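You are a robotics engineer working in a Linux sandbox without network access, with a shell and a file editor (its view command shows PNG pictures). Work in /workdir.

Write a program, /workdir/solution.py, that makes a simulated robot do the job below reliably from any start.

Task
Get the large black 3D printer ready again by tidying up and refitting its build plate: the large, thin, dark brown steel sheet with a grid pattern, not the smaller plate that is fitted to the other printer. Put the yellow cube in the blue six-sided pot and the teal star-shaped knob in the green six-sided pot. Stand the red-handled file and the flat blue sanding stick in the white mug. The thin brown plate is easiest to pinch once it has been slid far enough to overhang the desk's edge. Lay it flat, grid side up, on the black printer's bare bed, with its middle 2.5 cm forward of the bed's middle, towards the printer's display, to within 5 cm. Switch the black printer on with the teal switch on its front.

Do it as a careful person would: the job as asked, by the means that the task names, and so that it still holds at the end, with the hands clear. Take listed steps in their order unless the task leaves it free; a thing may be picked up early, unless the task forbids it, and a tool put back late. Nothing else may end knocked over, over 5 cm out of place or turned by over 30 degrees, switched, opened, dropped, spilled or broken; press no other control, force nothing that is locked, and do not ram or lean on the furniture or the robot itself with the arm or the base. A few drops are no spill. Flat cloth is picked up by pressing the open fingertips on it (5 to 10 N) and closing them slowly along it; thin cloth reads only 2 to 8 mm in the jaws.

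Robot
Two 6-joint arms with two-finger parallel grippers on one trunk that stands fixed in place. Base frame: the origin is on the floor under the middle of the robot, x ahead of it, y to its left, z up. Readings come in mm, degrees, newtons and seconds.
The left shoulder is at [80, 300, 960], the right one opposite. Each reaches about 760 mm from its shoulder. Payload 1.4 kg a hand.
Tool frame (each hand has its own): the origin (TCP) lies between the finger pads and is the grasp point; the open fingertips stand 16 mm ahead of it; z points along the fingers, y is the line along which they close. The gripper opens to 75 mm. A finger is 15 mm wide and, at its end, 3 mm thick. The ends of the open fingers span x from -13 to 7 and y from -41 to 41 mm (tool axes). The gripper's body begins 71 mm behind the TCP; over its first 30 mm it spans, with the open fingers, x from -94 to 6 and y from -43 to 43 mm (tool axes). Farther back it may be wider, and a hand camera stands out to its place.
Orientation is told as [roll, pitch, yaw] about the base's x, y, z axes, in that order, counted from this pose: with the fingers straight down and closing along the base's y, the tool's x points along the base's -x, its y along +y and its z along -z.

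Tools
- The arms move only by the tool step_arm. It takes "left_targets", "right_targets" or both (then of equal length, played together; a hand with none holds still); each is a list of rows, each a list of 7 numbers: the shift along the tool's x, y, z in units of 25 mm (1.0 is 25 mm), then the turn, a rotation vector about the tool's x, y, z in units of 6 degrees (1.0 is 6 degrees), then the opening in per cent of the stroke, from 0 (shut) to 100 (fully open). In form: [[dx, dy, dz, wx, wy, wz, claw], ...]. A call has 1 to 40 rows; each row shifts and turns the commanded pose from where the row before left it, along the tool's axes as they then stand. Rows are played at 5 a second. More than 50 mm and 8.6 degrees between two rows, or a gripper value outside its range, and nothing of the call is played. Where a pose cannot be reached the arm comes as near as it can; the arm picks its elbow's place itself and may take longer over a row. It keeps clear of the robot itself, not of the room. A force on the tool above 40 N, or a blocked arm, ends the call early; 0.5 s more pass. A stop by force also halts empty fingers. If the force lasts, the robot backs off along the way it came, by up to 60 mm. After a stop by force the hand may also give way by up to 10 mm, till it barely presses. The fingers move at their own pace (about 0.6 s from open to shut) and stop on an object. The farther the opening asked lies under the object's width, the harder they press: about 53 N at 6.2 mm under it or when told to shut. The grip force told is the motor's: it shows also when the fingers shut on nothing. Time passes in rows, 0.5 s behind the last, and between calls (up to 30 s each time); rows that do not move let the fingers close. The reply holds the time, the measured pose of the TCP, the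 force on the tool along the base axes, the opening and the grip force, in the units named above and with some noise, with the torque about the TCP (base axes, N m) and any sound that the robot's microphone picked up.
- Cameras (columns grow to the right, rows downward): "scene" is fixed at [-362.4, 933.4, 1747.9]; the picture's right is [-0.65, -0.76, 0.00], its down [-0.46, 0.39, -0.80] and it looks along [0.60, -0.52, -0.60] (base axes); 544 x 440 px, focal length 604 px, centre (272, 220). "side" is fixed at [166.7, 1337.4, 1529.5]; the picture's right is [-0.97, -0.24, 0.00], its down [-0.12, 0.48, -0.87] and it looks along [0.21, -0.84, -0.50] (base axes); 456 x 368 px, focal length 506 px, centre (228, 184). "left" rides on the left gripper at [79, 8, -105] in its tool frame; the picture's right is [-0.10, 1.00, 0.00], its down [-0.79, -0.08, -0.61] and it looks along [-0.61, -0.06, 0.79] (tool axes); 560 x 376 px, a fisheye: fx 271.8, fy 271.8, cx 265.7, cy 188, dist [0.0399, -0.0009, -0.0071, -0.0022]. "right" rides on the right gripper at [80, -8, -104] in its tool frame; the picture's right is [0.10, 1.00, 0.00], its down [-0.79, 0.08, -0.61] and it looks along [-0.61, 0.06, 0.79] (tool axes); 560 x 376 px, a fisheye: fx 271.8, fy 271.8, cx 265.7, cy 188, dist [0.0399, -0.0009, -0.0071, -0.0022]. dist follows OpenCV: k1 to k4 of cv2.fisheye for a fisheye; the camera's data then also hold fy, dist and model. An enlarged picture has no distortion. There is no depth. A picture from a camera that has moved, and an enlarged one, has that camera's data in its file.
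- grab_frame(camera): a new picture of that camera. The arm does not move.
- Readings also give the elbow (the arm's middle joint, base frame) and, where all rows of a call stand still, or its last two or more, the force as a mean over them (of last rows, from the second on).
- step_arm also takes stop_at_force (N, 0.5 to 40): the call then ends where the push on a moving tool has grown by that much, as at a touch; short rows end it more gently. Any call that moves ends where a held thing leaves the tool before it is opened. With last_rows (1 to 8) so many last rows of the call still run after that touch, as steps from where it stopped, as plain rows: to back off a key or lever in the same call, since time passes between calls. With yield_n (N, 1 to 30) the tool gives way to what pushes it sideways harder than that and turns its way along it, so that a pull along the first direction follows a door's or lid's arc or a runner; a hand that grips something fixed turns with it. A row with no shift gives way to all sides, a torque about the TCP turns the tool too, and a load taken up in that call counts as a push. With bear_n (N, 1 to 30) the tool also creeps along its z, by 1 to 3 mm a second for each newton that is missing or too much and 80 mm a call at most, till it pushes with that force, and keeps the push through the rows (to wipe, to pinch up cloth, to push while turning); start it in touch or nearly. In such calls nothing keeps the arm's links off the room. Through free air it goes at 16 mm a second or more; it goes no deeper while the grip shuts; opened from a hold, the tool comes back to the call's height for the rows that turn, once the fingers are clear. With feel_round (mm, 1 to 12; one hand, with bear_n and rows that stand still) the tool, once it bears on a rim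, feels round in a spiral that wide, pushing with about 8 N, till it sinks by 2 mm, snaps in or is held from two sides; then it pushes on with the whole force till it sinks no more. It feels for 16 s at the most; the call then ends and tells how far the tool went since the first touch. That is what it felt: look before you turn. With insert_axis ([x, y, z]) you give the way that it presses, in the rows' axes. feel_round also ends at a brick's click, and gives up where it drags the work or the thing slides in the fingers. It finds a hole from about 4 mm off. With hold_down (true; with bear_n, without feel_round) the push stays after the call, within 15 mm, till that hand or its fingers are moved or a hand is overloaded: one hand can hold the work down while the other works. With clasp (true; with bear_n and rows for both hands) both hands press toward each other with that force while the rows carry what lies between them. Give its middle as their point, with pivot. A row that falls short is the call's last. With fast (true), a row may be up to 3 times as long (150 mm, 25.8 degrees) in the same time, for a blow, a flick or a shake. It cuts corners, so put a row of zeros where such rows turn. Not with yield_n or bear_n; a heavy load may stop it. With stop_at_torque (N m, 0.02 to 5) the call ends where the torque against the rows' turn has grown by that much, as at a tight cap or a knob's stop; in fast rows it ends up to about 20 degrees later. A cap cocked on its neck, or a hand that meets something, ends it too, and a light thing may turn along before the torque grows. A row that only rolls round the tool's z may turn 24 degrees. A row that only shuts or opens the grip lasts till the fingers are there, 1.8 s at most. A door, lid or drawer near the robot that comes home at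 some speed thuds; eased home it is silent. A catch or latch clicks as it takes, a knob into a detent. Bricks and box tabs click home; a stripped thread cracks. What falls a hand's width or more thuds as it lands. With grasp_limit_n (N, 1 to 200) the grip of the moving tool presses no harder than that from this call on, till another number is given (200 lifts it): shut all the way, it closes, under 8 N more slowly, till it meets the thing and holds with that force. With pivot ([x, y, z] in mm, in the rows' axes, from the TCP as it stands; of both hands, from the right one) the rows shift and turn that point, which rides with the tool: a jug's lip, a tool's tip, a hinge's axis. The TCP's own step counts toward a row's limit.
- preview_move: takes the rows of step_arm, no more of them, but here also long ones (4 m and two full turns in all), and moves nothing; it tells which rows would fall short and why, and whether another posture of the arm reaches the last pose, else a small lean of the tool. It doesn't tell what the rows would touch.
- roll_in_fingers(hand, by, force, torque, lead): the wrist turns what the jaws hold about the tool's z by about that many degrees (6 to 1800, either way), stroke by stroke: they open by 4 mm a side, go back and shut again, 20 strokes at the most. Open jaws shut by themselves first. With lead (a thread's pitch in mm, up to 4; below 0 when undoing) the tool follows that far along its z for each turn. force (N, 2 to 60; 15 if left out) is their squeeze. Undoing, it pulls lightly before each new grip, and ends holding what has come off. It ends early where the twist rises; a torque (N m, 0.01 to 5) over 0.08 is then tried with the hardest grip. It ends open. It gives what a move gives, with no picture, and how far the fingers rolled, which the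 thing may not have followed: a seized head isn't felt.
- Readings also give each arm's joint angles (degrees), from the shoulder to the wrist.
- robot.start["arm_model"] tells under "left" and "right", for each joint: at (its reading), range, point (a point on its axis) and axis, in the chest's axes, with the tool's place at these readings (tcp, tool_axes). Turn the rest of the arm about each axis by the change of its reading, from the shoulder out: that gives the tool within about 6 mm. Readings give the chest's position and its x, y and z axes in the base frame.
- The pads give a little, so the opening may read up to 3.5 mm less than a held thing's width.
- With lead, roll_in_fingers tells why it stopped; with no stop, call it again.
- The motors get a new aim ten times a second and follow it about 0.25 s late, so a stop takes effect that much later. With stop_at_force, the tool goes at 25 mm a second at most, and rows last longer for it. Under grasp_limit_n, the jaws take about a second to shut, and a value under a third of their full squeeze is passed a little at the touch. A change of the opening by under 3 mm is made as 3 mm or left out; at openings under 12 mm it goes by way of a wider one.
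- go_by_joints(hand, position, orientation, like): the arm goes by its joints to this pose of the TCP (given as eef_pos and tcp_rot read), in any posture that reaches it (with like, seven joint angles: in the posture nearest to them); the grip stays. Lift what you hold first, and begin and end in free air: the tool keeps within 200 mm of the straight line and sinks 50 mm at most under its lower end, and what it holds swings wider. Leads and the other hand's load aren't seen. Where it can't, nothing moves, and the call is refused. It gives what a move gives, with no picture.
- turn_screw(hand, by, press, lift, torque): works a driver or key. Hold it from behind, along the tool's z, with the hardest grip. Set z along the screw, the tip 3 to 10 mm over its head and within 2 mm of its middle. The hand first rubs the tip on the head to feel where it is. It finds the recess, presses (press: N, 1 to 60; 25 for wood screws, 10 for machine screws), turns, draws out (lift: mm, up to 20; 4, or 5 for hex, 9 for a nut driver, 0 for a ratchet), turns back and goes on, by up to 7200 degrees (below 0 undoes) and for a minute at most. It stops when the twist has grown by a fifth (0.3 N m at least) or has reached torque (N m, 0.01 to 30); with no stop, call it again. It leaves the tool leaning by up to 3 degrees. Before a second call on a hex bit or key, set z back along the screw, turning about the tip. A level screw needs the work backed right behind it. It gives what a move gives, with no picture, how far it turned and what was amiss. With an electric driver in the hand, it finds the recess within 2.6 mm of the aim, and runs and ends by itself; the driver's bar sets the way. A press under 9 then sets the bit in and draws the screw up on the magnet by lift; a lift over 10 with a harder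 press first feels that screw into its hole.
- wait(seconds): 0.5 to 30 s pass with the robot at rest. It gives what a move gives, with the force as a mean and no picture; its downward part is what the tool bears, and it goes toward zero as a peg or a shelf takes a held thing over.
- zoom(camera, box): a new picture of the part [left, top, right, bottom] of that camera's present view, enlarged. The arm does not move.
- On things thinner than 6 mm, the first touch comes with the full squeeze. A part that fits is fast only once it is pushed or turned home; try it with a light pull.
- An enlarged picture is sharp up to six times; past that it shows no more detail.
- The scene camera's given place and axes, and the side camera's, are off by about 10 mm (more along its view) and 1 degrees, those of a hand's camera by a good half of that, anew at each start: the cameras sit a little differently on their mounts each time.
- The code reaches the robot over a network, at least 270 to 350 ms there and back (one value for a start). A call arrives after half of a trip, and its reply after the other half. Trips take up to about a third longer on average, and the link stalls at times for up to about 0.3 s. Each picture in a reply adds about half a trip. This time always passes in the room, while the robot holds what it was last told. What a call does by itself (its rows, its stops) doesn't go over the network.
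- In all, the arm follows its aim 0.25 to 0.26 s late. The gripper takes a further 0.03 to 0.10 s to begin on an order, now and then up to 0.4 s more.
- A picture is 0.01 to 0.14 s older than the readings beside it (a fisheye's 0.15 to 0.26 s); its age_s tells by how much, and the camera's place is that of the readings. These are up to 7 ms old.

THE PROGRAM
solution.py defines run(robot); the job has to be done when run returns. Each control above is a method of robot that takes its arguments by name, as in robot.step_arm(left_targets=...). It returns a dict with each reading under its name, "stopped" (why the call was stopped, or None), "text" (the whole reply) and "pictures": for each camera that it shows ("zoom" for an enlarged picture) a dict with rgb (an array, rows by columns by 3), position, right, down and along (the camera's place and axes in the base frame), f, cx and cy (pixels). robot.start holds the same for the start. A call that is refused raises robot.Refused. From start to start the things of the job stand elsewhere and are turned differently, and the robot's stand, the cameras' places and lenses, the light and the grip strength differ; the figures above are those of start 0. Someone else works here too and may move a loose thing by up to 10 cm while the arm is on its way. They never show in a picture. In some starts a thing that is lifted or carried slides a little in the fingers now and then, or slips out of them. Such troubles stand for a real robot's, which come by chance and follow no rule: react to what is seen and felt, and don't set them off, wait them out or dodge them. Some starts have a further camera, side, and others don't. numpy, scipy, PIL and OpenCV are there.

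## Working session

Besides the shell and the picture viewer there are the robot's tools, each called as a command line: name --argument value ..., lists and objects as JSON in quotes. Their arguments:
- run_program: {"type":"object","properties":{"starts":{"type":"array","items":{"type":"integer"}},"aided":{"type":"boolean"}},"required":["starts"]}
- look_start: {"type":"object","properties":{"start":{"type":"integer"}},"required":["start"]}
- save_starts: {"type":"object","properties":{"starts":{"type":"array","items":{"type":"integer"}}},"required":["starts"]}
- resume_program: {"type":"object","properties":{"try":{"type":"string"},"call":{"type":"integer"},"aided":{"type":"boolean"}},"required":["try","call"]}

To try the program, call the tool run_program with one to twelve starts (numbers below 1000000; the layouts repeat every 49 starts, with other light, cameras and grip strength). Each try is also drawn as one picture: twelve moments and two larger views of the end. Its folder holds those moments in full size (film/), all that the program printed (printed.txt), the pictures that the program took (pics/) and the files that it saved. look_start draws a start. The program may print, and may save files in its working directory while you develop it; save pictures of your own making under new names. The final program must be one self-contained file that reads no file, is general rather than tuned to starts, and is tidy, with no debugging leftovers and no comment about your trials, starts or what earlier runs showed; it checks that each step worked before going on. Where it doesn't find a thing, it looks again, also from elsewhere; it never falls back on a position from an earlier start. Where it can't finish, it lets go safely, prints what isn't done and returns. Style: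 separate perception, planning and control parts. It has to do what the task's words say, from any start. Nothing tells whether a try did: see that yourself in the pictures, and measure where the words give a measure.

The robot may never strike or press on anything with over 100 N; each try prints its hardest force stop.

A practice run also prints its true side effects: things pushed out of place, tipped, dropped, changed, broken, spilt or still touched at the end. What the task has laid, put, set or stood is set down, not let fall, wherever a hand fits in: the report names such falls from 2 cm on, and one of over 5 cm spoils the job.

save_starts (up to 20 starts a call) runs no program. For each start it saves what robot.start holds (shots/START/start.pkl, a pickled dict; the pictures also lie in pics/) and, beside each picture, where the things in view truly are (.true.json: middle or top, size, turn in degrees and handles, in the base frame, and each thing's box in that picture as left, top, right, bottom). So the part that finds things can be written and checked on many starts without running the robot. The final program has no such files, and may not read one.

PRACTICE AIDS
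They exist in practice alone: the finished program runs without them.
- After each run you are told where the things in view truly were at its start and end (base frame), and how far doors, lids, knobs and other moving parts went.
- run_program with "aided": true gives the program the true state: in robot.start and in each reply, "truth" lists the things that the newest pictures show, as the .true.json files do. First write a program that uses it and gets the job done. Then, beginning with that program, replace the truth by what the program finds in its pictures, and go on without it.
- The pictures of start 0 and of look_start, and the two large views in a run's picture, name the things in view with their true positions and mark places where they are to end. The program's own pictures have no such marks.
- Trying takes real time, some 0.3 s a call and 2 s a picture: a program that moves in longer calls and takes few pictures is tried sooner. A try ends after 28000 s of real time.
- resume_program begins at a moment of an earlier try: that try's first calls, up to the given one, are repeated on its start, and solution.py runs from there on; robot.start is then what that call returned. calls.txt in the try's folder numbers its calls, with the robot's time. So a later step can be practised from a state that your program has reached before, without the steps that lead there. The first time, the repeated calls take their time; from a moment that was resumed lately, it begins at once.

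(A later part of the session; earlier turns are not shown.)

```bash
cd /workdir && cat src/20_camera.py
```

```text
# ======================================================================================
# Perception: pictures and self-calibration
# ======================================================================================


def jacobian(function, at, step=0.01):
    here = function(at)
    return here, np.array([(function(at + change) - here) / step for change in step * np.eye(len(at))]).T


def robust_fit(residuals, start, prior, scale, rounds=3):
    """Least squares that discounts outliers, drawn to zero by the prior's information."""
    values = np.array(start, float)
    for _ in range(rounds):
        errors, slopes = jacobian(residuals, values)
        weights = 1 / (scale ** 2 + errors ** 2)
        information = slopes.T @ (weights[:, None] * slopes)
        values -= np.linalg.solve(information + prior, slopes.T @ (weights * errors) + prior @ values)
    return values, information


class Lens:
    """A hand camera's fisheye; pixel centres have whole coordinates."""

    def __init__(self, picture):
        self.focal, self.bend = picture["f"], np.array(picture["dist"])
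        self.centre = np.array([picture["cx"], picture["cy"]]) - 0.5
        self.shape = picture["rgb"].shape[:2]
        offsets = np.dstack(np.meshgrid(np.arange(self.shape[1]), np.arange(self.shape[0]))) - self.centre
        radius = np.linalg.norm(offsets, axis=-1) + 1e-9
        angles = np.linspace(0.0, 1.4, 500)
        angle = np.interp(radius, self.radius(angles), angles)
        self.rays = np.dstack([offsets * (np.sin(angle) / radius)[..., None], np.cos(angle)])
        self.lit = angle < 1.03

    def radius(self, angle):
        capped = np.minimum(angle, 1.4) ** 2
        return self.focal * angle * np.polyval([*self.bend[::-1], 1.0], capped)

    def project(self, points):
        aside = np.hypot(points[..., 0], points[..., 1]) + 1e-9
        scale = self.radius(np.arctan2(aside, points[..., 2])) / aside
        return points[..., :2] * scale[..., None] + self.centre

    def paint(self, parts):
        """Mask of convex parts that are given in the camera's frame."""
        mask = np.zeros(self.shape, np.uint8)
        for part in parts:
            middles = (part[:, None] + part[None, ::max(1, len(part) // 8)]).reshape(-1, 3) / 2
            hull = cv2.convexHull(np.round(16 * self.project(np.r_[part, middles])).astype(np.int32))
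            cv2.fillConvexPoly(mask, hull, 1, shift=4)
        return mask > 0


def grown(mask, pixels):
    disc = cv2.getStructuringElement(cv2.MORPH_ELLIPSE, (2 * pixels + 1, 2 * pixels + 1))
    return cv2.dilate(mask.astype(np.uint8), disc) > 0


def sample(image, pixels, outside=0.0):
    return map_coordinates(image, [pixels[..., 1], pixels[..., 0]], order=1, cval=outside, output=np.float32)


class View:
    """A hand camera's picture, with its estimated pose and the pixels that the gripper leaves free."""

    def __init__(self, side, lens, rgb, joints, opening):
        self.side, self.lens, self.joints, self.opening = side, lens, joints, opening
        self.rgb = cv2.GaussianBlur(rgb.astype(np.float32), (0, 0), 0.7)
        self.warmth = self.rgb[..., 0] - self.rgb[..., 2]
        self.hue, self.saturation, self.value = cv2.split(cv2.cvtColor(self.rgb, cv2.COLOR_RGB2HSV))
        self.wood = self.coloured(4, 26, 0.33) & (self.warmth > 28)
        self.pose = self.mount = self.free = None
        self.saw_plate = False

    def place(self, camera, mount):
        self.pose, self.mount = camera, mount
        gripper = self.lens.paint([apply(inverse(mount), part) for part in gripper_parts(self.opening)])
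        self.free = self.lens.lit & ~grown(gripper, 3)

    def coloured(self, first_hue, last_hue, saturation, value=18):
        return (((self.hue - first_hue) % 360 <= (last_hue - first_hue) % 360)
                & (self.saturation > saturation) & (self.value > value))

    def project(self, points):
        return self.lens.project(apply(inverse(self.pose), points))

    def paint(self, parts):
        back = inverse(self.pose)
        return self.lens.paint([apply(back, part) for part in parts])

    def shows(self, points):
        """The share of the points that lie in the free part of the picture."""
        return float(np.mean(sample(self.free, self.project(points))))

    def hit(self, rays, height):
        """Where rays, given in the camera's frame, meet a level plane."""
        rays = rays @ self.pose[:3, :3].T
        reach = (height - self.pose[2, 3]) / np.minimum(rays[..., 2], -0.01)
        return self.pose[:3, 3] + rays * reach[..., None]


def fit_outline(lens, image, free, outline, camera, spread, reaches):
    """Shift a camera's pose until the outline lies where the image rises; also tell how well that went."""
    points, runs = outline
    prior, change = np.linalg.inv(spread), np.zeros(6)

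    def pixels(six, of):
        return lens.project(apply(inverse(camera @ nudge(six)), of))

    for reach in reaches:
        places = pixels(change, points)
        along = pixels(change, points + 0.5 * runs) - places
        outward = np.c_[along[:, 1], -along[:, 0]] / (np.linalg.norm(along, axis=1)[:, None] + 1e-9)
        steps = np.arange(-reach - 1.5, reach + 1.6, 0.5)
        line = places[:, None] + steps[None, :, None] * outward[:, None]
        values = np.where(sample(free, line) > 0.99, sample(image, line), np.nan)
        rise = np.nan_to_num(values[:, 4:] - values[:, :-4])
        top = np.argmax(rise[:, 1:-1], axis=1) + 1
        before, peak, after = (rise[np.arange(len(top)), top + k] for k in (-1, 0, 1))
        offsets = steps[top + 2] + 0.25 * np.clip((before - after) / (before - 2 * peak + after - 1e-6), -2, 2)
        found = (peak > 18) & (before > 0) & (after > 0)
        if found.sum() < 12:
            return camera, np.zeros((6, 6)), 0, 0.0
        edges = (places + offsets[:, None] * outward)[found]

        def misses(six):
            return np.sum((pixels(six, points[found]) - edges) * outward[found], axis=1)

        change, information = robust_fit(misses, change, prior, max(0.5, reach / 7))
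    good = int(np.sum(np.abs(misses(change)) < 0.8))
    return camera @ nudge(change), information, good, good / max(1.0, sample(free, places).sum())


class Calibration:
    """Kalman filter for both arms' errors and the plate's pose, fed by the plate's and fingers' outlines.

    An arm's numbers: joint offsets (6), camera mount (6), sag (3), shift (3) and tilt (2) of its root.
    """

    ARM_MEAN = np.r_[np.zeros(12), 0.08, 0.06, 0.2, np.zeros(5)]
    ARM_SPREAD = np.r_[0.7, 1.2, 1.2, 2.8, 1.8, 2.8, [5.0] * 3, [0.7] * 3, 0.05, 0.08, 0.3, 6.0, 6.0, 12.0, 0.6, 0.6]
    VIEW_NOISE = np.diag(np.r_[[1.0] * 3, [0.18] * 3] ** 2)
    SLOTS = {"left": slice(0, 20), "right": slice(20, 40)}
    PLATE = slice(40, 43)

    def __init__(self, kinematics, mounts):
        self.kinematics, self.mounts = kinematics, mounts
        self.state = np.r_[self.ARM_MEAN, self.ARM_MEAN, np.zeros(3)]
        self.spread = np.diag(np.r_[self.ARM_SPREAD, self.ARM_SPREAD, np.ones(3)] ** 2)
        self.plate_known = False

    def _root(self, side, errors):
        root = self.kinematics[side].root
        return pose(root + errors[15:18], rot(*errors[18:20])) @ pose(-root)

    def _offsets(self, side, errors, joints):
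        return errors[:6] + np.r_[0.0, errors[12:15] * self.kinematics[side].gravity_torques(joints), 0.0, 0.0]

    def tool(self, side, joints, state=None):
        """True pose of the tool at these joint readings."""
        errors = (self.state if state is None else state)[self.SLOTS[side]]
        return self._root(side, errors) @ self.kinematics[side].forward(joints + self._offsets(side, errors, joints))

    def joints(self, side, tool):
        """Joint readings for a true pose, and the room left to the arm's limits there."""
        errors, arm = self.state[self.SLOTS[side]], self.kinematics[side]
        true = arm.solve(inverse(self._root(side, errors)) @ tool)
        joints = true - self._offsets(side, errors, true)
        return joints, min(arm.margin(joints), arm.margin(true) + 4)

    def mount(self, side, state=None):
        return self.mounts[side] @ nudge((self.state if state is None else state)[self.SLOTS[side]][6:12])

    def camera(self, side, joints, state=None):
        return self.tool(side, joints, state) @ self.mount(side, state)

    def plate(self, state=None):
        x, y, yaw = (self.state if state is None else state)[self.PLATE]
        return pose((x, y, DESK), rot(z=yaw))

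    def put_plate(self, frame, shift=25.0, turn=6.0):
        """Forget what was known of the plate, and take it to lie about here."""
        self.state[self.PLATE] = *frame[:2, 3], heading(frame[:2, 0])
        self.spread[self.PLATE, :] = self.spread[:, self.PLATE] = 0.0
        self.spread[self.PLATE, self.PLATE] = np.diag([shift ** 2, shift ** 2, turn ** 2])
        self.plate_known = True

    def expect(self, predict, noise):
        """A pose that depends on the state, and the covariance of a nudge on it."""
        frame = predict(self.state)
        _, slopes = jacobian(lambda state: difference(frame, predict(state)), self.state)
        return frame, slopes @ self.spread @ slopes.T + noise

    def learn(self, predict, noise, measured, information):
        state, noise = self.state, noise + np.linalg.inv(information + 1e-7 * np.eye(6))
        for _ in range(2):
            miss, slopes = jacobian(lambda trial: difference(measured, predict(trial)), state)
            gain = self.spread @ slopes.T @ np.linalg.inv(slopes @ self.spread @ slopes.T + noise)
            state = self.state + gain @ (slopes @ (state - self.state) - miss)
        keep = np.eye(len(state)) - gain @ slopes
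        self.state, self.spread = state, keep @ self.spread @ keep.T + gain @ noise @ gain.T

    def use_fingers(self, views):
        """Find the camera's place on the hand from views of the open fingers against the desk."""
        side, lens, noise = views[0].side, views[0].lens, np.diag(np.r_[[0.5] * 3, [0.1] * 3] ** 2)
        warmest = np.max([view.warmth for view in views], axis=0)

        def predict(state):
            return self.mount(side, state)

        mount, spread = self.expect(predict, noise)
        mount, information, _, share = fit_outline(lens, warmest, lens.lit, finger_outline(views[0].opening),
                                                   mount, spread, (26, 14, 8, 4, 2))
        if share > 0.55:
            self.learn(predict, noise, mount, information)
        return share > 0.55

    def use_plate(self, view):
        """Refine everything by the plate's outline, if the view shows it where it should be."""
        def predict(state):
            return inverse(self.plate(state)) @ self.camera(view.side, view.joints, state)

        camera, spread = self.expect(predict, self.VIEW_NOISE)
        doubt = math.sqrt(np.trace(spread[:3, :3]) + 16 * np.trace(spread[3:, 3:]))
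        reaches = [reach for reach in (26, 15, 8) if reach < 2.2 * doubt] + [5, 3, 2]
        fitted, information, good, share = fit_outline(view.lens, view.warmth, view.free, plate_outline(),
                                                       camera, spread, reaches)
        change = difference(camera, fitted)
        view.saw_plate = good >= 30 and share > 0.5 and change @ np.linalg.solve(spread, change) < 45
        if view.saw_plate:
            self.learn(predict, self.VIEW_NOISE, fitted, information)
            view.place(self.plate() @ fitted, self.mount(view.side))
        return view.saw_plate

    def place(self, view):
        view.place(self.camera(view.side, view.joints), self.mount(view.side))


def spot_plate(view):
    """Rough pose of the dark rectangle with wood round it, or None."""
    cell, corner, cells = 5.0, np.array([50.0, -500.0]), (180, 260)
    grid = corner + cell * np.moveaxis(np.indices(cells), 0, -1)
    pixels = view.project(np.dstack([grid, np.full(cells, DESK)]))
    wood, grey = (sample(mask & view.free, pixels) for mask in (view.wood, ~view.wood))
    offsets = cell * np.moveaxis(np.indices((101, 101)) - 50, 0, -1)
    best_score, best = 0.33, None
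    for yaw in np.arange(-42.0, 43.0, 3.0):
        x, y = np.moveaxis(offsets @ rot(z=yaw)[:2, :2], -1, 0)
        beyond = np.maximum(np.abs(x) - SHEET_DEPTH / 2, np.abs(y) - SHEET_WIDTH / 2)
        rim, border = (-30 < beyond) & (beyond < -3), (3 < beyond) & (beyond < 30)
        inner, outer = (cv2.filter2D(image, -1, (mask / mask.sum()).astype(np.float32), borderType=cv2.BORDER_CONSTANT)
                        for image, mask in ((grey - 2 * wood, rim), (wood, border)))
        holes = cv2.filter2D(wood, -1, ((beyond < -30) / np.sum(beyond < -30)).astype(np.float32))
        score = np.minimum(inner, 1.3 * outer) + 0.3 * (inner + outer) - 2 * holes
        if score.max() > best_score:
            best_score = score.max()
            best = pose((*grid[np.unravel_index(score.argmax(), cells)], DESK), rot(z=yaw))
    return best
```

```bash
cd /workdir && cat src/40_planning.py src/50_control.py
```

```text
# ======================================================================================
# Planning
# ======================================================================================


def block(frame, xs, ys, zs, radius=0.0):
    """An upright obstacle: a box in a level frame, its sides pushed out by the radius."""
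    middle = apply(frame, (np.mean(xs), np.mean(ys), np.mean(zs)))
    return np.r_[middle, frame[:2, 0], np.ptp(xs) / 2, np.ptp(ys) / 2, np.ptp(zs) / 2, radius]


def post(at, radius, top):
    return block(pose((at[0], at[1], 0.0)), (0, 0), (0, 0), (DESK - 50, top), radius)


ROBOT_BODY = [block(pose(), (-90, 172), (-445, 445), (825, 895)), post((-40, 0), 45, 2000),
              post((60, 300), 60, 1010), post((60, -300), 60, 1010)]
HAND_BALLS = np.array([*([x, y, -87, 17] for x in (-78, -44, -10) for y in (-33, 0, 33)),
                       [-44, 0, -118, 33], [-44, 0, -145, 33], [82, 0, -107, 23], [35, 0, -120, 11]], float)


def finger_balls(opening):
    half = opening / 2
    edges = ((2, 1, 13, 4), (2, 2, 0, 5), (1, 4, -15, 6), (-1, 7, -30, 9), (-5, 11, -52, 14),
             (-12, 1, 7, 4), (-22, 2, -8, 5), (-33, 4, -28, 7), (-45, 9, -52, 13))
    return np.array([[x, side * (half + y), z, radius] for x, y, z, radius in edges for side in (-1, 1)], float)


def distances(balls, blocks):
    """For each ball, its distance from the nearest obstacle."""
    blocks = np.asarray(blocks)
    x, y, z = np.moveaxis(balls[:, None, :3] - blocks[:, :3], -1, 0)
    cos, sin = blocks[:, 3:5].T
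    outside = np.maximum(np.abs([x * cos + y * sin, y * cos - x * sin]) - blocks[:, 5:7].T[:, None], 0.0)
    aside, above = np.hypot(*outside) - blocks[:, 8], np.abs(z) - blocks[:, 7]
    apart = np.where((aside > 0) & (above > 0), np.hypot(aside, above), np.maximum(aside, above))
    return apart.min(axis=1) - balls[:, 3]


class Planner:
    """Chooses poses and paths of one arm that are in reach and clear of the obstacles."""

    def __init__(self, calibration, side, blocks, opening=FULL_OPENING, load=()):
        self.calibration, self.side, self.kinematics = calibration, side, calibration.kinematics[side]
        self.blocks = ROBOT_BODY + list(blocks)
        self.near = np.r_[finger_balls(opening), np.reshape(load, (-1, 4))]

    def azimuth(self, point):
        return heading(point[:2] - self.kinematics.root[:2])

    def clearance(self, joints, touching=False):
        """Free millimetres round the hand and forearm; touching lets fingers and load meet the desk."""
        tool = self.calibration.tool(self.side, joints)
        read, (elbow, wrist, hand), axis = self.kinematics.chain(joints)
        links = apply(tool @ inverse(read), [(elbow + wrist) / 2, wrist, hand, hand - 62 * axis])
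        own = np.r_[self.near, HAND_BALLS]
        balls = np.r_[np.c_[apply(tool, own[:, :3]), own[:, 3]], np.c_[links, (42, 46, 40, 40)]]
        heights = balls[:, 2] - balls[:, 3] - DESK
        room = distances(balls, self.blocks)
        if touching:
            heights[:len(self.near)] = np.inf
            room[:len(self.near)] += 8.0
        return min(room.min(), heights.min())

    def penalty(self, poses, touching):
        total = 0.0
        for tool in poses:
            joints, margin = self.calibration.joints(self.side, tool)
            room = self.clearance(joints, touching) if margin >= 3 else -1.0
            if room < 4:
                return math.inf
            total = max(total, 1.5 * max(0.0, 9 - margin) + max(0.0, 18 - room))
        return total

    def best(self, options, touching=False):
        """The cheapest feasible of options, each a cost and a list of poses; None if there is none."""
        least, chosen = math.inf, None
        for cost, poses in sorted(options, key=lambda option: option[0]):
            if cost >= least:
                break
            cost += self.penalty(poses, touching)
            if cost < least:
                least, chosen = cost, poses
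        return chosen

    def line(self, start, end):
        """Joint waypoints along the straight way between two poses."""
        parts = max(1, math.ceil(gap(start, end) / 15))
        return [self.calibration.joints(self.side, between(start, end, part / parts))[0] for part in range(1, parts + 1)]

    def route(self, start, end):
        """Joint waypoints from one posture to another, raised as far as it takes to stay clear."""
        def raised(joints, by):
            return np.clip(joints + by * np.array([0, -1, 0, 0.5, 0, 0]), Kinematics.LOW + 3, Kinematics.HIGH - 3)

        ends = [self.clearance(joints) for joints in (start, end)]
        most, chosen = -math.inf, None
        for first, second in sorted(itertools.product((0, 5, 11, 20, 32), repeat=2), key=sum):
            corners = [start, raised(start, first), raised(end, second), end]
            path = np.concatenate([np.linspace(a, b, 2 + int(np.abs(b - a).max() / 3))[1:]
                                   for a, b in zip(corners, corners[1:])])
            spare = min(self.clearance(joints) - min(25.0, *(room - 1 + np.abs(joints - at).max()
                                                             for room, at in zip(ends, (start, end))))
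                        for joints in path)
            if spare > most:
                most, chosen = spare, path
            if spare >= 0:
                break
        return chosen if most > -18 else None

    def viewpoint(self, target, distance, pitch=5.0, turn=0.0, angle=18.0):
        """A pose that shows the target from a distance, this angle away from the fingers' direction."""
        target = np.asarray(target, float)
        seen = self.calibration.mount(self.side)[:3, 3]
        ray = np.array([-math.sin(math.radians(angle)), 0.0, math.cos(math.radians(angle))])
        options = []
        for tilt, swing, scale in itertools.product((0, 8, -8, 16, 25, 35, 45), (0, 15, -15, 35, -35), (1, 0.85, 1.2)):
            axes = hand_axes(self.azimuth(target) + turn + swing, pitch + tilt)
            options.append((abs(tilt) + 0.4 * abs(swing) + 60 * abs(scale - 1),
                            [pose(target - axes @ (seen + scale * distance * ray), axes)]))
        chosen = self.best(options)
        return chosen and chosen[0]


# ======================================================================================
# Control
# ======================================================================================


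class Trouble(Exception):
    """A step did not go as planned."""


def read_pose(reply, side):
    roll, pitch, yaw = reply[side + "_tcp_rot"]
    return pose(reply[side + "_eef_pos"], rot(z=yaw) @ rot(y=pitch) @ rot(x=roll) @ FINGERS_DOWN)


def camera_pose(picture):
    left, _, right = np.linalg.svd(np.array([picture["right"], picture["down"], picture["along"]]).T)
    return pose(picture["position"], left @ right)


class Arm:
    """Drives one arm along joint paths, making up for the play that friction leaves in its joints."""

    PLAY = np.array([0.17, 0.5, 0.48, 0.29, 0.33, 0.29])

    def __init__(self, robot, side, calibration):
        self.robot, self.side, self.calibration = robot, side, calibration
        self.kinematics = calibration.kinematics[side]
        self.lens = Lens(robot.start["pictures"][side])
        self._take(robot.start)
        self.aim, self.way, self.opening = self.reading, np.zeros(6), FULL_OPENING

    def _take(self, reply):
        self.reply = reply
        self.reading = read_pose(reply, self.side)
        self.joints = self.kinematics.solve(self.reading)
        self.width = reply[self.side + "_grip_width"]

    @property
    def pose(self):
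        return self.calibration.tool(self.side, self.joints)

    @property
    def offset(self):
        """How far the command lies beyond the joints, play aside: the mark of a load or a touch."""
        return self.kinematics.solve(self.aim) - self.joints - self.PLAY * self.way

    def _send(self, aims, **options):
        rows = []
        for aim in aims:
            start, parts = self.aim, max(1, math.ceil(gap(self.aim, aim) / 42))
            for part in range(1, parts + 1):
                goal = between(start, aim, part / parts)
                step = difference(self.aim, goal)
                rows.append([*(step[:3] / 25).tolist(), *(step[3:] / 6).tolist(), 100 * self.opening / FULL_OPENING])
                self.aim = goal
        for first in range(0, len(rows), 40):
            reply = self.robot.step_arm(**{self.side + "_targets": rows[first:first + 40]}, **options)
            self._take(reply)
            if reply["stopped"] or gap(self.aim, self.reading) > 45:
                self.aim, self.way = self.reading, np.zeros(6)
                raise Trouble(f"the {self.side} arm was stopped: {reply['stopped']}")

    def follow(self, path, speed=180.0, offset=0.0, **options):
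        """Go through joint waypoints, easing in and out; the speed is in millimetres a second."""
        path = np.array([self.joints, *path])
        if min(self.kinematics.margin(joints) for joints in path[1:]) < 0.7:
            raise Trouble(f"the way is out of the {self.side} arm's reach")
        poses = [self.kinematics.forward(joints) for joints in path]
        marks = np.cumsum([0.0] + [gap(a, b) + 1e-6 for a, b in zip(poses, poses[1:])])
        for count in itertools.count(2):
            ramp = np.arange(count) + 0.6
            shares = np.minimum(1.0, np.minimum(ramp / 2.5, ramp[::-1] / 3))
            if marks[-1] / shares.sum() <= speed / 5:
                break
        aims, last = [], self.joints
        for mark in marks[-1] * np.cumsum(shares) / shares.sum():
            joints = np.array([np.interp(mark, marks, column) for column in path.T])
            moved = np.abs(joints - last) > 0.06
            self.way, last = np.where(moved, np.sign(joints - last), self.way), np.where(moved, joints, last)
            aims.append(self.kinematics.forward(joints + offset + self.PLAY * self.way))
        self._send(aims, **options)

    def settle(self, joints, within=1.5, tries=2):
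        for _ in range(tries):
            if gap(self.reading, self.kinematics.forward(joints)) <= within:
                break
            self.follow([joints], offset=self.offset)

    def grip(self, opening, **options):
        self.opening = float(np.clip(opening, 0.0, FULL_OPENING))
        self._send([self.aim], **options)

    def look(self):
        picture = self.robot.grab_frame(camera=self.side)["pictures"][self.side]
        tool = camera_pose(picture) @ inverse(self.calibration.mounts[self.side])
        view = View(self.side, self.lens, picture["rgb"], self.kinematics.solve(tool), self.width)
        self.calibration.place(view)
        return view
```

```bash
cd /workdir && cat dev/e6.py dev/col2.py dev/off.py dev/build.py dev/tab.py dev/mont.py
```

```text
import pickle
np.set_printoptions(precision=2,suppress=True,linewidth=200)
def run(robot):
    st=robot.start
    kin={h:Kinematics((60,y,st['chest position'][2])) for h,y in (('left',300),('right',-300))}
    cal=Calibration(kin,{h:inverse(read_pose(st,h))@camera_pose(st['pictures'][h]) for h in kin})
    L,R=Arm(robot,'left',cal),Arm(robot,'right',cal)
    log=[];last={t['name']:t for t in st['truth']}
    out=open('out.txt','w')
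    def pr(*a): print(*a,file=out,flush=True)
    def look(a):
        r=robot.grab_frame(camera=a.side);p=r['pictures'][a.side];last.update({t['name']:t for t in r.get('truth',[])})
        tool=camera_pose(p)@inverse(cal.mounts[a.side])
        v=View(a.side,a.lens,p['rgb'],a.kinematics.solve(tool),a.width);cal.place(v);log.append((a.side,p,a.width,r.get('truth')))
        pickle.dump(({k:v for k,v in st.items() if k!='pictures'},{h:st['pictures'][h] for h in kin},log),open('log.pkl','wb'));return v
    sw=np.array(last['portal printer power switch']['centre']) if 'portal printer power switch' in last else None
    blocks=[block(pose(),(200,900),(-900,900),(700,840))]
    def jgo(a,T,**k):
        q,m=cal.joints(a.side,T);a.follow(Planner(cal,a.side,blocks).route(a.joints,q),**k)
        pr('j',a.side,'m%.0f'%m,'err',a.joints-q,(a.pose-T)[:3,3])
        return q
    def vgo(a,*x,**k):
        jgo(a,Planner(cal,a.side,blocks).viewpoint(*x,**k));return look(a)
    def lgo(a,T,speed=80,**k):
        path=Planner(cal,a.side,[]).line(a.pose,T)
        a.follow(path,speed,**k);pr('l',a.side,'err',a.joints-path[-1],(a.pose-T)[:3,3],'F',a.reply[a.side+'_force'],'w',a.width);return path[-1]
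    def tr(a,s=''):
        last.update({t['name']:t for t in robot.grab_frame(camera='side').get('truth',[])});look(a)
        t=last['build plate']
        print(s,t['centre'],t['yaw'],t['tilt'],t['foot_top_z'],'tool',a.pose[:3,3].round(1),rotvec(a.pose[:3,:3]@hand_axes(-90).T).round(1),'F',a.reply[a.side+'_force'],a.reply[a.side+'_moment'],a.width,'off',a.offset.round(1))
    L.opening=0;R.opening=0
    lgo(R,shifted(R.pose,(-40,0,90)),180)
    lgo(L,shifted(L.pose,(0,0,70)),180)
    v=vgo(L,(480,150,740),410,0)
    pc=np.array(last['build plate']['centre'])+[12.5,0,0]
    p=spot_plate(v);print('spot',None if p is None else p[:2,3]-pc[:2])
    cal.put_plate(pose(pc));pr(cal.use_plate(v))
    v=vgo(L,(720,400,790),420,10);pr(cal.use_plate(v))
    v=vgo(L,(470,450,770),400,0);pr(cal.use_plate(v))
    L.opening=75
    v1=vgo(L,pc+[0,260,0],330,0,0,30);v2=vgo(L,pc+[0,150,0],300,-10,70)
    pr('fingers',cal.use_fingers([v1,v2]),cal.state[6:12])
    for u in (v1,v2): cal.place(u);pr(cal.use_plate(u))
    L.opening=0
    pr(cal.use_plate(vgo(L,pc,300,-5,-60)))
    jgo(R,pose((250,-520,1000),hand_axes(-45,10)))
    blocks.clear()
    home=cal.plate()@pose((TAB_X,0,0))
    def tr(a,s=''):
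        look(a);t=last['build plate']
        rel=np.array(t['centre'])-apply(a.pose,(0,-125,11))
        return f"{s} tilt {t['tilt']} z {t['foot_top_z']} dz {rel[2]:.1f} M {a.reply['left_moment'][1]} w {a.width} g {a.reply['left_grasp_force']}; "
    for lim in (200,30,22,16,11,200,200):
        L.opening=50
        G=lambda z,dx=0,dy=0,lean=0: tab@pose((dx,dy,z),hand_axes(-90,0,lean))
        tab=cal.plate()@pose((TAB_X,0,0))
        q=jgo(L,G(70));L.settle(q);cal.put_plate(cal.plate(),15,3);pr(cal.use_plate(look(L)));tab=cal.plate()@pose((TAB_X,0,0))
        q=lgo(L,G(14),50);o='F%.0f '%L.reply['left_force'][2]
        L.grip(0,grasp_limit_n=lim);o+='lim %d g %.0f '%(lim,L.reply['left_grasp_force'])
        tab=home
        try:
            lgo(L,G(40,-10,0),40);L.settle(cal.joints('left',G(40,-10,0))[0],3,1);off=L.offset
            lgo(L,G(60,-10,0),100,offset=off);o+=tr(L,'up')
            lgo(L,G(25,0,0),60,offset=off)
            lgo(L,G(17,0,0),40)
        except Trouble as e:
            o+=str(e)[25:70]+' at z %.0f'%L.pose[2,3]+tr(L)
            t=last['build plate']['centre'];cal.put_plate(home@pose((-TAB_X+t[0]+12.5-pc[0],t[1]-pc[1],0)))
        else: cal.put_plate(home@pose((-TAB_X,0,0)))
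        print(o)
        L.grip(50)
        lgo(L,shifted(L.pose,(0,0,50)),80)
from off import *
import glob
def replay(run,upto=99):
    st,pics,log=pickle.load(open(run+'/log.pkl','rb'));st['pictures']=pics
    kin,cal,lens=setup(st);T0={}
    views=[]
    for side,p,w,truth in log[:upto]:
        tool=cpose(p)@inverse(cal.mounts[side]);v=View(side,lens[side],p['rgb'],kin[side].solve(tool),w);v.truth=truth;v.raw=p['rgb'];views.append(v)
    for t in st['truth']+[t for v in views[:7] for t in v.truth]: T0.setdefault((t['name'],tuple(t.get('centre',t.get('top')))),t)
    T0=list(T0.values())
    pc=np.array([t for t in T0 if t['name']=='build plate'][0]['centre'])+[12.5,0,0]
    o=[v for v in views if v.side=='left' and v.opening>70][:2];cal.use_fingers(o)
    cal.put_plate(pose(pc),0.1,0.1);cal.spread[15,15]=cal.spread[16,16]=cal.spread[35,35]=cal.spread[36,36]=400
    for v in views: cal.place(v);cal.use_plate(v)
    for v in views:
        if not v.saw_plate: cal.place(v)
    return cal,views,T0,pc
if __name__=='__main__':
  S={}
  for run in sorted(glob.glob('runs/00[89]_*')):
    cal,views,T0,pc=replay(run,7)
    for v in views:
        if v.side!='left': continue
        for t in T0:
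            n=t['name'];c=np.array(t.get('centre',(0,0,0)),float);F=pose((c[0],c[1],0),rot(z=t.get('yaw',0)))
            if n=='test cube': P=box_points((-11,11),(-11,11),(742,765))
            elif n=='printed star knob': P=ring(12,752,8)
            elif n=='sanding stick': P=box_points((-66,66),(-6,6),(747,))
            elif n=='hand file': P=box_points((-75,-15),(-3,3),(750,))
            elif n=='printed plant pot': P=np.r_[ring(32,794,6),ring(22,744,6)]
            elif n=='mug': P=np.r_[ring(34,832,12,(-19,0)),ring(34,745,12,(-19,0))]
            elif n=='build plate': P=box_points((-140,-120),(-100,130),(741,))
            else: continue
            m=v.paint([apply(F,P)])&v.free
            if m.sum()<40: continue
            h=v.hue[m];s=v.saturation[m];val=v.value[m]
            if n=='printed plant pot': n='blue' if np.median(h)>180 else 'green'
            if n=='hand file': h=wrap(h)
            if n in('mug','build plate'): h=v.warmth[m]
            S.setdefault(n,[]).append(np.r_[np.percentile(h,(3,10,50,90,97)),np.percentile(s,(3,10,50,90))*100,np.percentile(val,(3,50,97))])
        m=v.wood&v.free&(v.hit(v.lens.rays,740)[...,0]>pc[0]-100)
        S.setdefault('wood',[]).append(np.r_[np.percentile(v.hue[m],(3,10,50,90,97)),np.percentile(v.saturation[m],(3,10,50,90))*100,np.percentile(v.value[m],(3,50,97))])
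  np.set_printoptions(precision=0)
  for n,a in S.items():
    a=np.array(a);print(n,len(a))
    for q in (3,50,97): print('   ',q,np.percentile(a,q,axis=0))
import sys,pickle,types; sys.path.insert(0,'/workdir/dev')
from build import source
open('/tmp/sol_mod.py','w').write(source()); sys.path.insert(0,'/tmp')
from sol_mod import *
from mont import mont
np.set_printoptions(precision=2,suppress=True,linewidth=200)
def rpose(r,h):
    a=r[h+'_tcp_rot']; return pose(r[h+'_eef_pos'],rot(z=a[2])@rot(y=a[1])@rot(x=a[0])@FINGERS_DOWN)
def cpose(p):
    U,_,V=np.linalg.svd(np.array([p['right'],p['down'],p['along']]).T); return pose(p['position'],U@V)
def setup(st):
    kin={h:Kinematics((60,y,960)) for h,y in (('left',300),('right',-300))}
    mounts={h:inverse(rpose(st,h))@cpose(st['pictures'][h]) for h in kin}
    lens={h:Lens(st['pictures'][h]) for h in kin}
    return kin,Calibration(kin,mounts),lens
import glob,sys
def source(extra=None, upto='99'):
    s=''.join(open(f).read().rstrip('\n')+'\n\n\n' for f in sorted(glob.glob('/workdir/src/*.py')) if f.split('/')[-1][:2]<=upto)
    if extra: s+=open(extra).read()
    return s.rstrip('\n')+'\n'
if __name__=='__main__':
    open('/workdir/solution.py','w').write(source(sys.argv[1] if len(sys.argv)>1 else None))
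import pickle, json, glob, os, numpy as np
def things(s):
    d={}
    for f in sorted(glob.glob(f'shots/{s}/pics/*.true.json')):
        for t in json.load(open(f))['things']:
            key=(t['name'],tuple(t.get('centre',t.get('top'))))
            d[key]=t
    return list(d.values())
if __name__=='__main__':
  for s in range(60):
    if not os.path.exists(f'shots/{s}'): continue
    st=pickle.load(open(f'shots/{s}/start.pkl','rb'))
    T=things(s)
    o=f'{s:2d} {"S" if "side" in st["pictures"] else "-"} '
    for n,sh in [('build plate','pl'),('test cube','cu'),('printed star knob','kn'),('hand file','fi'),('sanding stick','st'),('printed plant pot','pot'),('mug','mug'),('portal printer bed compartment','bed'),('portal printer power switch','sw')]:
        for t in T:
            if t['name']==n:
                c=t.get('centre',t.get('top'))
                o+=f'{sh}({c[0]:.0f},{c[1]:.0f}'+(f',{c[2]:.0f}' if sh in('pl','bed') else '')+(f'|{t["yaw"]:.0f}' if 'yaw' in t else '')+') '
    print(o)
import sys, cv2, numpy as np
def mont(files, out, cols=3, scale=1.0, labels=None):
    ims=[cv2.imread(f) if isinstance(f,str) else f for f in files]
    ims=[cv2.resize(i,None,fx=scale,fy=scale,interpolation=cv2.INTER_CUBIC if scale>1 else cv2.INTER_AREA) for i in ims]
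    h=max(i.shape[0] for i in ims); w=max(i.shape[1] for i in ims)
    rows=(len(ims)+cols-1)//cols
    M=np.zeros((rows*h,cols*w,3),np.uint8)
    for k,i in enumerate(ims):
        r,c=divmod(k,cols); M[r*h:r*h+i.shape[0],c*w:c*w+i.shape[1]]=i
        lab=labels[k] if labels else (files[k].split('/')[-1][:-4] if isinstance(files[k],str) else str(k))
        cv2.putText(M,str(lab),(c*w+3,r*h+14),cv2.FONT_HERSHEY_SIMPLEX,0.5,(0,255,255),1)
    cv2.imwrite(out,M)
if __name__=='__main__':
    mont(sys.argv[4:],sys.argv[1],int(sys.argv[2]),float(sys.argv[3]))
```

```bash
cd /workdir && python3 dev/tab.py | head -50; ls runs; ls runs/008_start0/pics | head -40; cat dev/e4.py
```

```text
 0 S pl(438,173,746|-90) cu(505,253|-90) kn(505,183|-90) fi(385,198|-90) st(440,203|-90) pot(388,392|-175) pot(485,533|-100) mug(690,475|-96) bed(678,-290,885|-90) sw(405,-158) 
 1 S pl(488,45,746|-90) cu(555,125|-90) kn(555,55|-90) fi(435,70|-90) st(490,75|-90) pot(474,350|8) pot(428,254|-145) mug(631,331|-40) bed(728,-290,885|-90) sw(455,-158) 
 2 S pl(488,253,746|-90) cu(555,333|-90) kn(555,263|-90) fi(435,278|-90) st(490,283|-90) pot(400,531|-152) pot(506,465|77) mug(701,562|3) bed(728,-240,885|-90) sw(455,-108) 
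 3 S pl(488,69,746|-90) cu(555,149|-90) kn(555,79|-90) fi(435,94|-90) st(490,99|-90) pot(408,331|-54) pot(525,426|-151) mug(705,314|152) bed(728,-490,885|-90) sw(455,-358) 
 4 S pl(538,125,746|-90) cu(605,205|-90) kn(605,135|-90) fi(485,150|-90) st(540,155|-90) pot(478,446|81) pot(594,432|-177) mug(715,459|-77) bed(778,-240,885|-90) sw(505,-108) 
 5 S pl(488,271,746|-90) cu(555,351|-90) kn(555,281|-90) fi(435,296|-90) st(490,301|-90) pot(436,563|44) pot(551,481|-156) mug(711,385|41) bed(728,-290,885|-90) sw(455,-158) 
 6 S pl(538,142,746|-90) cu(605,222|-90) kn(605,152|-90) fi(485,167|-90) st(540,172|-90) pot(480,347|-75) pot(548,472|130) mug(727,446|7) bed(778,-340,885|-90) sw(505,-208) 
 7 S pl(488,256,746|-90) cu(555,336|-90) kn(555,266|-90) fi(435,281|-90) st(490,286|-90) pot(398,598|-114) pot(561,478|92) mug(744,442|23) bed(728,-340,885|-90) sw(455,-208) 
 8 S pl(488,232,746|-90) cu(555,312|-90) kn(555,242|-90) fi(435,257|-90) st(490,262|-90) pot(511,469|-107) pot(457,575|50) mug(761,406|33) bed(728,-290,885|-90) sw(455,-158) 
 9 S pl(438,88,746|-90) cu(505,168|-90) kn(505,98|-90) fi(385,113|-90) st(440,118|-90) pot(412,432|130) pot(536,365|-107) mug(693,357|-71) bed(678,-290,885|-90) sw(405,-158) 
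10 S pl(538,288,746|-90) cu(605,368|-90) kn(605,298|-90) fi(485,313|-90) st(540,318|-90) pot(538,496|78) pot(537,613|43) mug(739,566|-5) bed(778,-290,885|-90) sw(505,-158) 
11 S pl(438,203,746|-90) cu(505,283|-90) kn(505,213|-90) fi(385,228|-90) st(440,233|-90) pot(345,474|0) pot(436,453|7) mug(671,507|4) bed(678,-290,885|-90) sw(405,-158) 
12 S pl(519,30,746|-90) cu(586,110|-90) kn(586,40|-90) fi(466,55|-90) st(521,60|-90) pot(413,360|-18) pot(563,280|-128) mug(798,212|-156) bed(728,-390,885|-90) sw(455,-258) 
13 S pl(488,95,746|-90) cu(555,175|-90) kn(555,105|-90) fi(435,120|-90) st(490,125|-90) pot(410,340|142) pot(596,342|172) mug(749,291|112) bed(728,-290,885|-90) sw(455,-158) 
14 S pl(488,223,746|-90) cu(555,303|-90) kn(555,233|-90) fi(435,248|-90) st(490,253|-90) pot(408,560|54) pot(513,544|127) mug(667,472|167) bed(728,-290,885|-90) sw(455,-158) 
15 S pl(438,238,746|-90) cu(505,318|-90) kn(505,248|-90) fi(385,263|-90) st(440,268|-90) pot(357,443|93) pot(476,512|167) mug(682,406|14) bed(678,-290,885|-90) sw(405,-158) 
16 S pl(438,215,746|-90) cu(505,295|-90) kn(505,225|-90) fi(385,240|-90) st(440,245|-90) pot(382,472|110) pot(472,482|-83) mug(606,452|-63) bed(678,-340,885|-90) sw(405,-208) 
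17 S pl(438,220,746|-90) cu(505,300|-90) kn(505,230|-90) fi(385,245|-90) st(440,250|-90) pot(356,433|107) pot(490,512|-86) mug(605,579|125) bed(678,-290,885|-90) sw(405,-158) 
18 S pl(438,197,746|-90) cu(505,277|-90) kn(505,207|-90) fi(385,222|-90) st(440,227|-90) pot(356,530|-42) pot(465,479|148) mug(682,381|-81) bed(678,-340,885|-90) sw(405,-208) 
19 S pl(388,101,746|-90) cu(455,181|-90) kn(455,111|-90) fi(335,126|-90) st(390,131|-90) pot(432,307|80) pot(465,433|-80) mug(638,427|22) bed(628,-490,885|-90) sw(355,-358) 
20 S pl(538,227,746|-90) cu(605,307|-90) kn(605,237|-90) fi(485,252|-90) st(540,257|-90) pot(456,469|-78) pot(637,532|34) mug(766,333|23) bed(778,-240,885|-90) sw(505,-108) 
21 S pl(530,130,746|-90) cu(597,210|-90) kn(597,140|-90) fi(477,155|-90) st(532,160|-90) pot(411,373|-166) pot(534,451|-149) mug(747,317|71) bed(728,-290,885|-90) sw(455,-158) 
22 S pl(438,288,746|-90) cu(505,368|-90) kn(505,298|-90) fi(385,313|-90) st(440,318|-90) pot(359,572|111) pot(479,587|-133) mug(695,438|-153) bed(678,-290,885|-90) sw(405,-158) 
23 S pl(488,236,746|-90) cu(555,316|-90) kn(555,246|-90) fi(435,261|-90) st(490,266|-90) pot(410,490|9) pot(519,443|94) mug(677,482|150) bed(728,-340,885|-90) sw(455,-208) 
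24 S pl(438,247,746|-90) cu(505,327|-90) kn(505,257|-90) fi(385,272|-90) st(440,277|-90) pot(354,554|-29) pot(499,553|-22) mug(634,508|-74) bed(678,-290,885|-90) sw(405,-158) 
25 S pl(438,114,746|-90) cu(505,194|-90) kn(505,124|-90) fi(385,139|-90) st(440,144|-90) pot(372,399|18) pot(477,367|150) mug(697,447|113) bed(678,-440,885|-90) sw(405,-308) 
26 S pl(488,49,746|-90) cu(555,129|-90) kn(555,59|-90) fi(435,74|-90) st(490,79|-90) pot(404,294|178) pot(513,362|150) mug(763,323|-159) bed(728,-490,885|-90) sw(455,-358) 
27 S pl(488,203,746|-90) cu(555,283|-90) kn(555,213|-90) fi(435,228|-90) st(490,233|-90) pot(461,517|7) pot(587,531|174) mug(720,387|-2) bed(728,-340,885|-90) sw(455,-208) 
28 S pl(488,219,746|-90) cu(555,299|-90) kn(555,229|-90) fi(435,244|-90) st(490,249|-90) pot(406,530|-174) pot(564,535|30) mug(770,423|-55) bed(728,-240,885|-90) sw(455,-108) 
29 S pl(438,237,746|-90) cu(505,317|-90) kn(505,247|-90) fi(385,262|-90) st(440,267|-90) pot(359,471|60) pot(477,527|14) mug(671,387|-18) bed(678,-290,885|-90) sw(405,-158) 
30 S pl(488,91,746|-90) cu(555,171|-90) kn(555,101|-90) fi(435,116|-90) st(490,121|-90) pot(453,423|-63) pot(599,380|-75) mug(803,340|73) bed(728,-240,885|-90) sw(455,-108) 
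31 S pl(538,164,746|-90) cu(605,244|-90) kn(605,174|-90) fi(485,189|-90) st(540,194|-90) pot(487,466|138) pot(612,472|92) mug(827,318|-60) bed(778,-290,885|-90) sw(505,-158) 
32 S pl(488,141,746|-90) cu(555,221|-90) kn(555,151|-90) fi(435,166|-90) st(490,171|-90) pot(479,370|11) pot(510,482|130) mug(664,493|-1) bed(728,-340,885|-90) sw(455,-208) 
33 S pl(488,212,746|-90) cu(555,292|-90) kn(555,222|-90) fi(435,237|-90) st(490,242|-90) pot(395,506|130) pot(520,521|98) mug(669,543|-97) bed(728,-290,885|-90) sw(455,-158) 
34 S pl(538,7,746|-90) cu(605,87|-90) kn(605,17|-90) fi(485,32|-90) st(540,37|-90) pot(460,249|48) pot(563,324|90) mug(726,331|-158) bed(778,-340,885|-90) sw(505,-208) 
35 S pl(488,131,746|-90) cu(555,211|-90) kn(555,141|-90) fi(435,156|-90) st(490,161|-90) pot(513,343|105) pot(479,449|117) mug(750,426|-49) bed(728,-390,885|-90) sw(455,-258) 
36 S pl(488,205,746|-90) cu(555,285|-90) kn(555,215|-90) fi(435,230|-90) st(490,235|-90) pot(446,507|-175) pot(569,559|-32) mug(731,558|64) bed(728,-290,885|-90) sw(455,-158) 
37 S pl(488,162,746|-90) cu(555,242|-90) kn(555,172|-90) fi(435,187|-90) st(490,192|-90) pot(395,403|98) pot(541,403|-158) mug(666,485|-179) bed(728,-290,885|-90) sw(455,-158) 
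38 S pl(438,116,746|-90) cu(505,196|-90) kn(505,126|-90) fi(385,141|-90) st(440,146|-90) pot(342,378|-16) pot(450,476|44) mug(620,407|-96) bed(678,-440,885|-90) sw(405,-308) 
39 S pl(438,240,746|-90) cu(505,320|-90) kn(505,250|-90) fi(385,265|-90) st(440,270|-90) pot(353,516|-170) pot(472,548|-175) mug(682,364|-101) bed(678,-290,885|-90) sw(405,-158) 
40 S pl(488,84,746|-90) cu(555,164|-90) kn(555,94|-90) fi(435,109|-90) st(490,114|-90) pot(398,361|-135) pot(547,302|-13) mug(785,366|19) bed(728,-290,885|-90) sw(455,-158) 
41 S pl(438,122,746|-90) cu(505,202|-90) kn(505,132|-90) fi(385,147|-90) st(440,152|-90) pot(402,324|86) pot(481,416|179) mug(705,355|-170) bed(678,-340,885|-90) sw(405,-208) 
42 S pl(488,251,746|-90) cu(555,331|-90) kn(555,261|-90) fi(435,276|-90) st(490,281|-90) pot(444,511|110) pot(530,471|-90) mug(665,532|-158) bed(728,-290,885|-90) sw(455,-158) 
43 S pl(438,176,746|-90) cu(505,256|-90) kn(505,186|-90) fi(385,201|-90) st(440,206|-90) pot(388,446|-33) pot(496,450|-91) mug(659,440|163) bed(678,-440,885|-90) sw(405,-308) 
44 S pl(571,130,746|-90) cu(638,210|-90) kn(638,140|-90) fi(518,155|-90) st(573,160|-90) pot(589,387|56) pot(710,441|92) mug(849,283|16) bed(778,-290,885|-90) sw(505,-158) 
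45 S pl(488,240,746|-90) cu(555,320|-90) kn(555,250|-90) fi(435,265|-90) st(490,270|-90) pot(427,498|78) pot(519,595|0) mug(727,520|162) bed(728,-290,885|-90) sw(455,-158) 
46 S pl(438,127,746|-90) cu(505,207|-90) kn(505,137|-90) fi(385,152|-90) st(440,157|-90) pot(382,478|19) pot(490,438|-51) mug(724,375|77) bed(678,-440,885|-90) sw(405,-308) 
47 S pl(438,228,746|-90) cu(505,308|-90) kn(505,238|-90) fi(385,253|-90) st(440,258|-90) pot(356,442|67) pot(504,552|-121) mug(640,399|-78) bed(678,-290,885|-90) sw(405,-158) 
48 S pl(488,23,746|-90) cu(555,103|-90) kn(555,33|-90) fi(435,48|-90) st(490,53|-90) pot(440,261|71) pot(544,299|4) mug(745,206|69) bed(728,-340,885|-90) sw(455,-208) 
49 S pl(438,173,746|-90) cu(505,253|-90) kn(505,183|-90) fi(385,198|-90) st(440,203|-90) pot(388,392|-175) pot(485,533|-100) mug(690,475|-96) bed(678,-290,885|-90) sw(405,-158) 
004_start0
005_start0
005_start8
006_start0
007_start0
007_start3
007_start44
007_start5
008_start0
008_start3
008_start44
008_start5
009_start10
009_start12
009_start17
009_start19
009_start30
009_start34
009_start44
009_start48
010_start0
010_start12
000_left.json
000_left.png
000_right.json
000_right.png
000_scene.json
000_scene.png
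000_side.json
000_side.png
005_left.json
005_left.png
007_left.json
007_left.png
010_left.json
010_left.png
012_left.json
012_left.png
015_left.json
015_left.png
017_left.json
017_left.png
020_left.json
020_left.png
023_right.json
023_right.png
025_right.json
025_right.png
028_right.json
028_right.png
030_right.json
030_right.png
034_left.json
034_left.png
039_side.json
039_side.png
040_left.json
040_left.png
042_side.json
042_side.png
044_left.json
044_left.png
import pickle
np.set_printoptions(precision=2,suppress=True,linewidth=200)
def run(robot):
    st=robot.start
    kin={h:Kinematics((60,y,st['chest position'][2])) for h,y in (('left',300),('right',-300))}
    cal=Calibration(kin,{h:inverse(read_pose(st,h))@camera_pose(st['pictures'][h]) for h in kin})
    L,R=Arm(robot,'left',cal),Arm(robot,'right',cal)
    log=[];last={t['name']:t for t in st['truth']}
    out=open('out.txt','w')
    def pr(*a): print(*a,file=out,flush=True)
    def look(a):
        r=robot.grab_frame(camera=a.side);p=r['pictures'][a.side];last.update({t['name']:t for t in r.get('truth',[])})
        tool=camera_pose(p)@inverse(cal.mounts[a.side])
        v=View(a.side,a.lens,p['rgb'],a.kinematics.solve(tool),a.width);cal.place(v);log.append((a.side,p,a.width,r.get('truth')))
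        pickle.dump(({k:v for k,v in st.items() if k!='pictures'},{h:st['pictures'][h] for h in kin},log),open('log.pkl','wb'));return v
    sw=np.array(last['portal printer power switch']['centre']) if 'portal printer power switch' in last else None
    blocks=[block(pose(),(200,900),(-900,900),(700,840))]
    def jgo(a,T,**k):
        q,m=cal.joints(a.side,T);a.follow(Planner(cal,a.side,blocks).route(a.joints,q),**k)
        pr('j',a.side,'m%.0f'%m,'err',a.joints-q,(a.pose-T)[:3,3])
        return q
    def vgo(a,*x,**k):
        jgo(a,Planner(cal,a.side,blocks).viewpoint(*x,**k));return look(a)
    def lgo(a,T,speed=80,**k):
        path=Planner(cal,a.side,[]).line(a.pose,T)
        a.follow(path,speed,**k);pr('l',a.side,'err',a.joints-path[-1],(a.pose-T)[:3,3],'F',a.reply[a.side+'_force'],'w',a.width);return path[-1]
    def tr(a,s=''):
        last.update({t['name']:t for t in robot.grab_frame(camera='side').get('truth',[])});look(a)
        t=last['build plate']
        print(s,t['centre'],t['yaw'],t['tilt'],t['foot_top_z'],'tool',a.pose[:3,3].round(1),rotvec(a.pose[:3,:3]@hand_axes(-90).T).round(1),'F',a.reply[a.side+'_force'],a.reply[a.side+'_moment'],a.width,'off',a.offset.round(1))
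    L.opening=0;R.opening=0
    lgo(R,shifted(R.pose,(-40,0,90)),180)
    lgo(L,shifted(L.pose,(0,0,70)),180)
    v=vgo(L,(480,150,740),410,0)
    pc=np.array(last['build plate']['centre'])+[12.5,0,0]
    p=spot_plate(v);print('spot',None if p is None else p[:2,3]-pc[:2])
    cal.put_plate(pose(pc));pr(cal.use_plate(v))
    v=vgo(L,(720,400,790),420,10);pr(cal.use_plate(v))
    v=vgo(L,(470,450,770),400,0);pr(cal.use_plate(v))
    L.opening=75
    v1=vgo(L,pc+[0,260,0],330,0,0,30);v2=vgo(L,pc+[0,150,0],300,-10,70)
    print('fingers',cal.use_fingers([v1,v2]),cal.state[6:12])
    for u in (v1,v2): cal.place(u);pr(cal.use_plate(u))
    L.opening=0
    for x in ((pc,300,25,0),(pc,300,-5,-60)):
        pr(cal.use_plate(vgo(L,*x)),cal.state[:20],cal.state[40:]-[pc[0],pc[1],0])
    vgo(R,(480,-330,790),400,5)
    sw=np.array(last['portal printer power switch']['centre'])
    vgo(R,sw+[0,-60,0],260,25)
    R.opening=75
    vgo(R,sw+[20,170,-54],330,5)
    R.opening=0
    vgo(R,sw+[200,-132,90],380,35)
    jgo(R,pose((250,-520,1000),hand_axes(-45,10)))
    blocks.clear()
    tab=cal.plate()@pose((TAB_X,0,0))
    G=lambda z,dx=0,dy=0,lean=0: tab@pose((dx,dy,z),hand_axes(-90,0,lean))
    L.opening=50
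    q=jgo(L,G(70));L.settle(q);pr(cal.use_plate(look(L)));tab=cal.plate()@pose((TAB_X,0,0))
    q=lgo(L,G(17),50);L.settle(q);tr(L,'down')
    L.grip(0);tr(L,'grip')
    lgo(L,G(17,-30,0),50);tr(L,'slide')
    lgo(L,G(80,-30,0),50);tr(L,'lift')
    q=cal.joints('left',G(80,-30,0))[0];L.settle(q);tr(L,'settle')
    off=L.offset
    lgo(L,G(160,-30,0),80,offset=off)
    lgo(L,G(160,-30,60),120,offset=off);tr(L,'carry')
    robot.wait(seconds=8);tr(L,'wait')
    lgo(L,G(30,-10,0),80,offset=off)
    lgo(L,G(17,-10,0),40);tr(L,'put')
    L.grip(50)
    lgo(L,G(100,-10,0),80)
```

View /workdir/start0/pics/000_side.png

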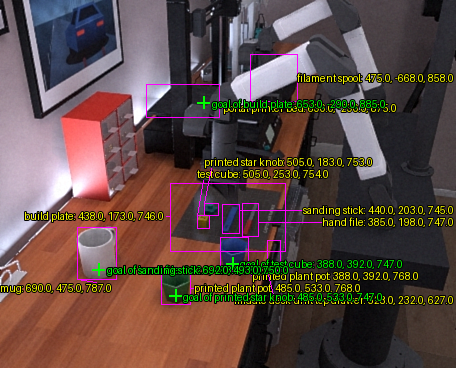

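```bash
cd /workdir && python3 dev/mont.py v/a.png 3 1 runs/008_start0/pics/{005,007,010,012,015,017,020}_left.png runs/008_start0/pics/{023,025,028,030}_right.png runs/008_start0/pics/034_left.png
```

```text
(no output)
```

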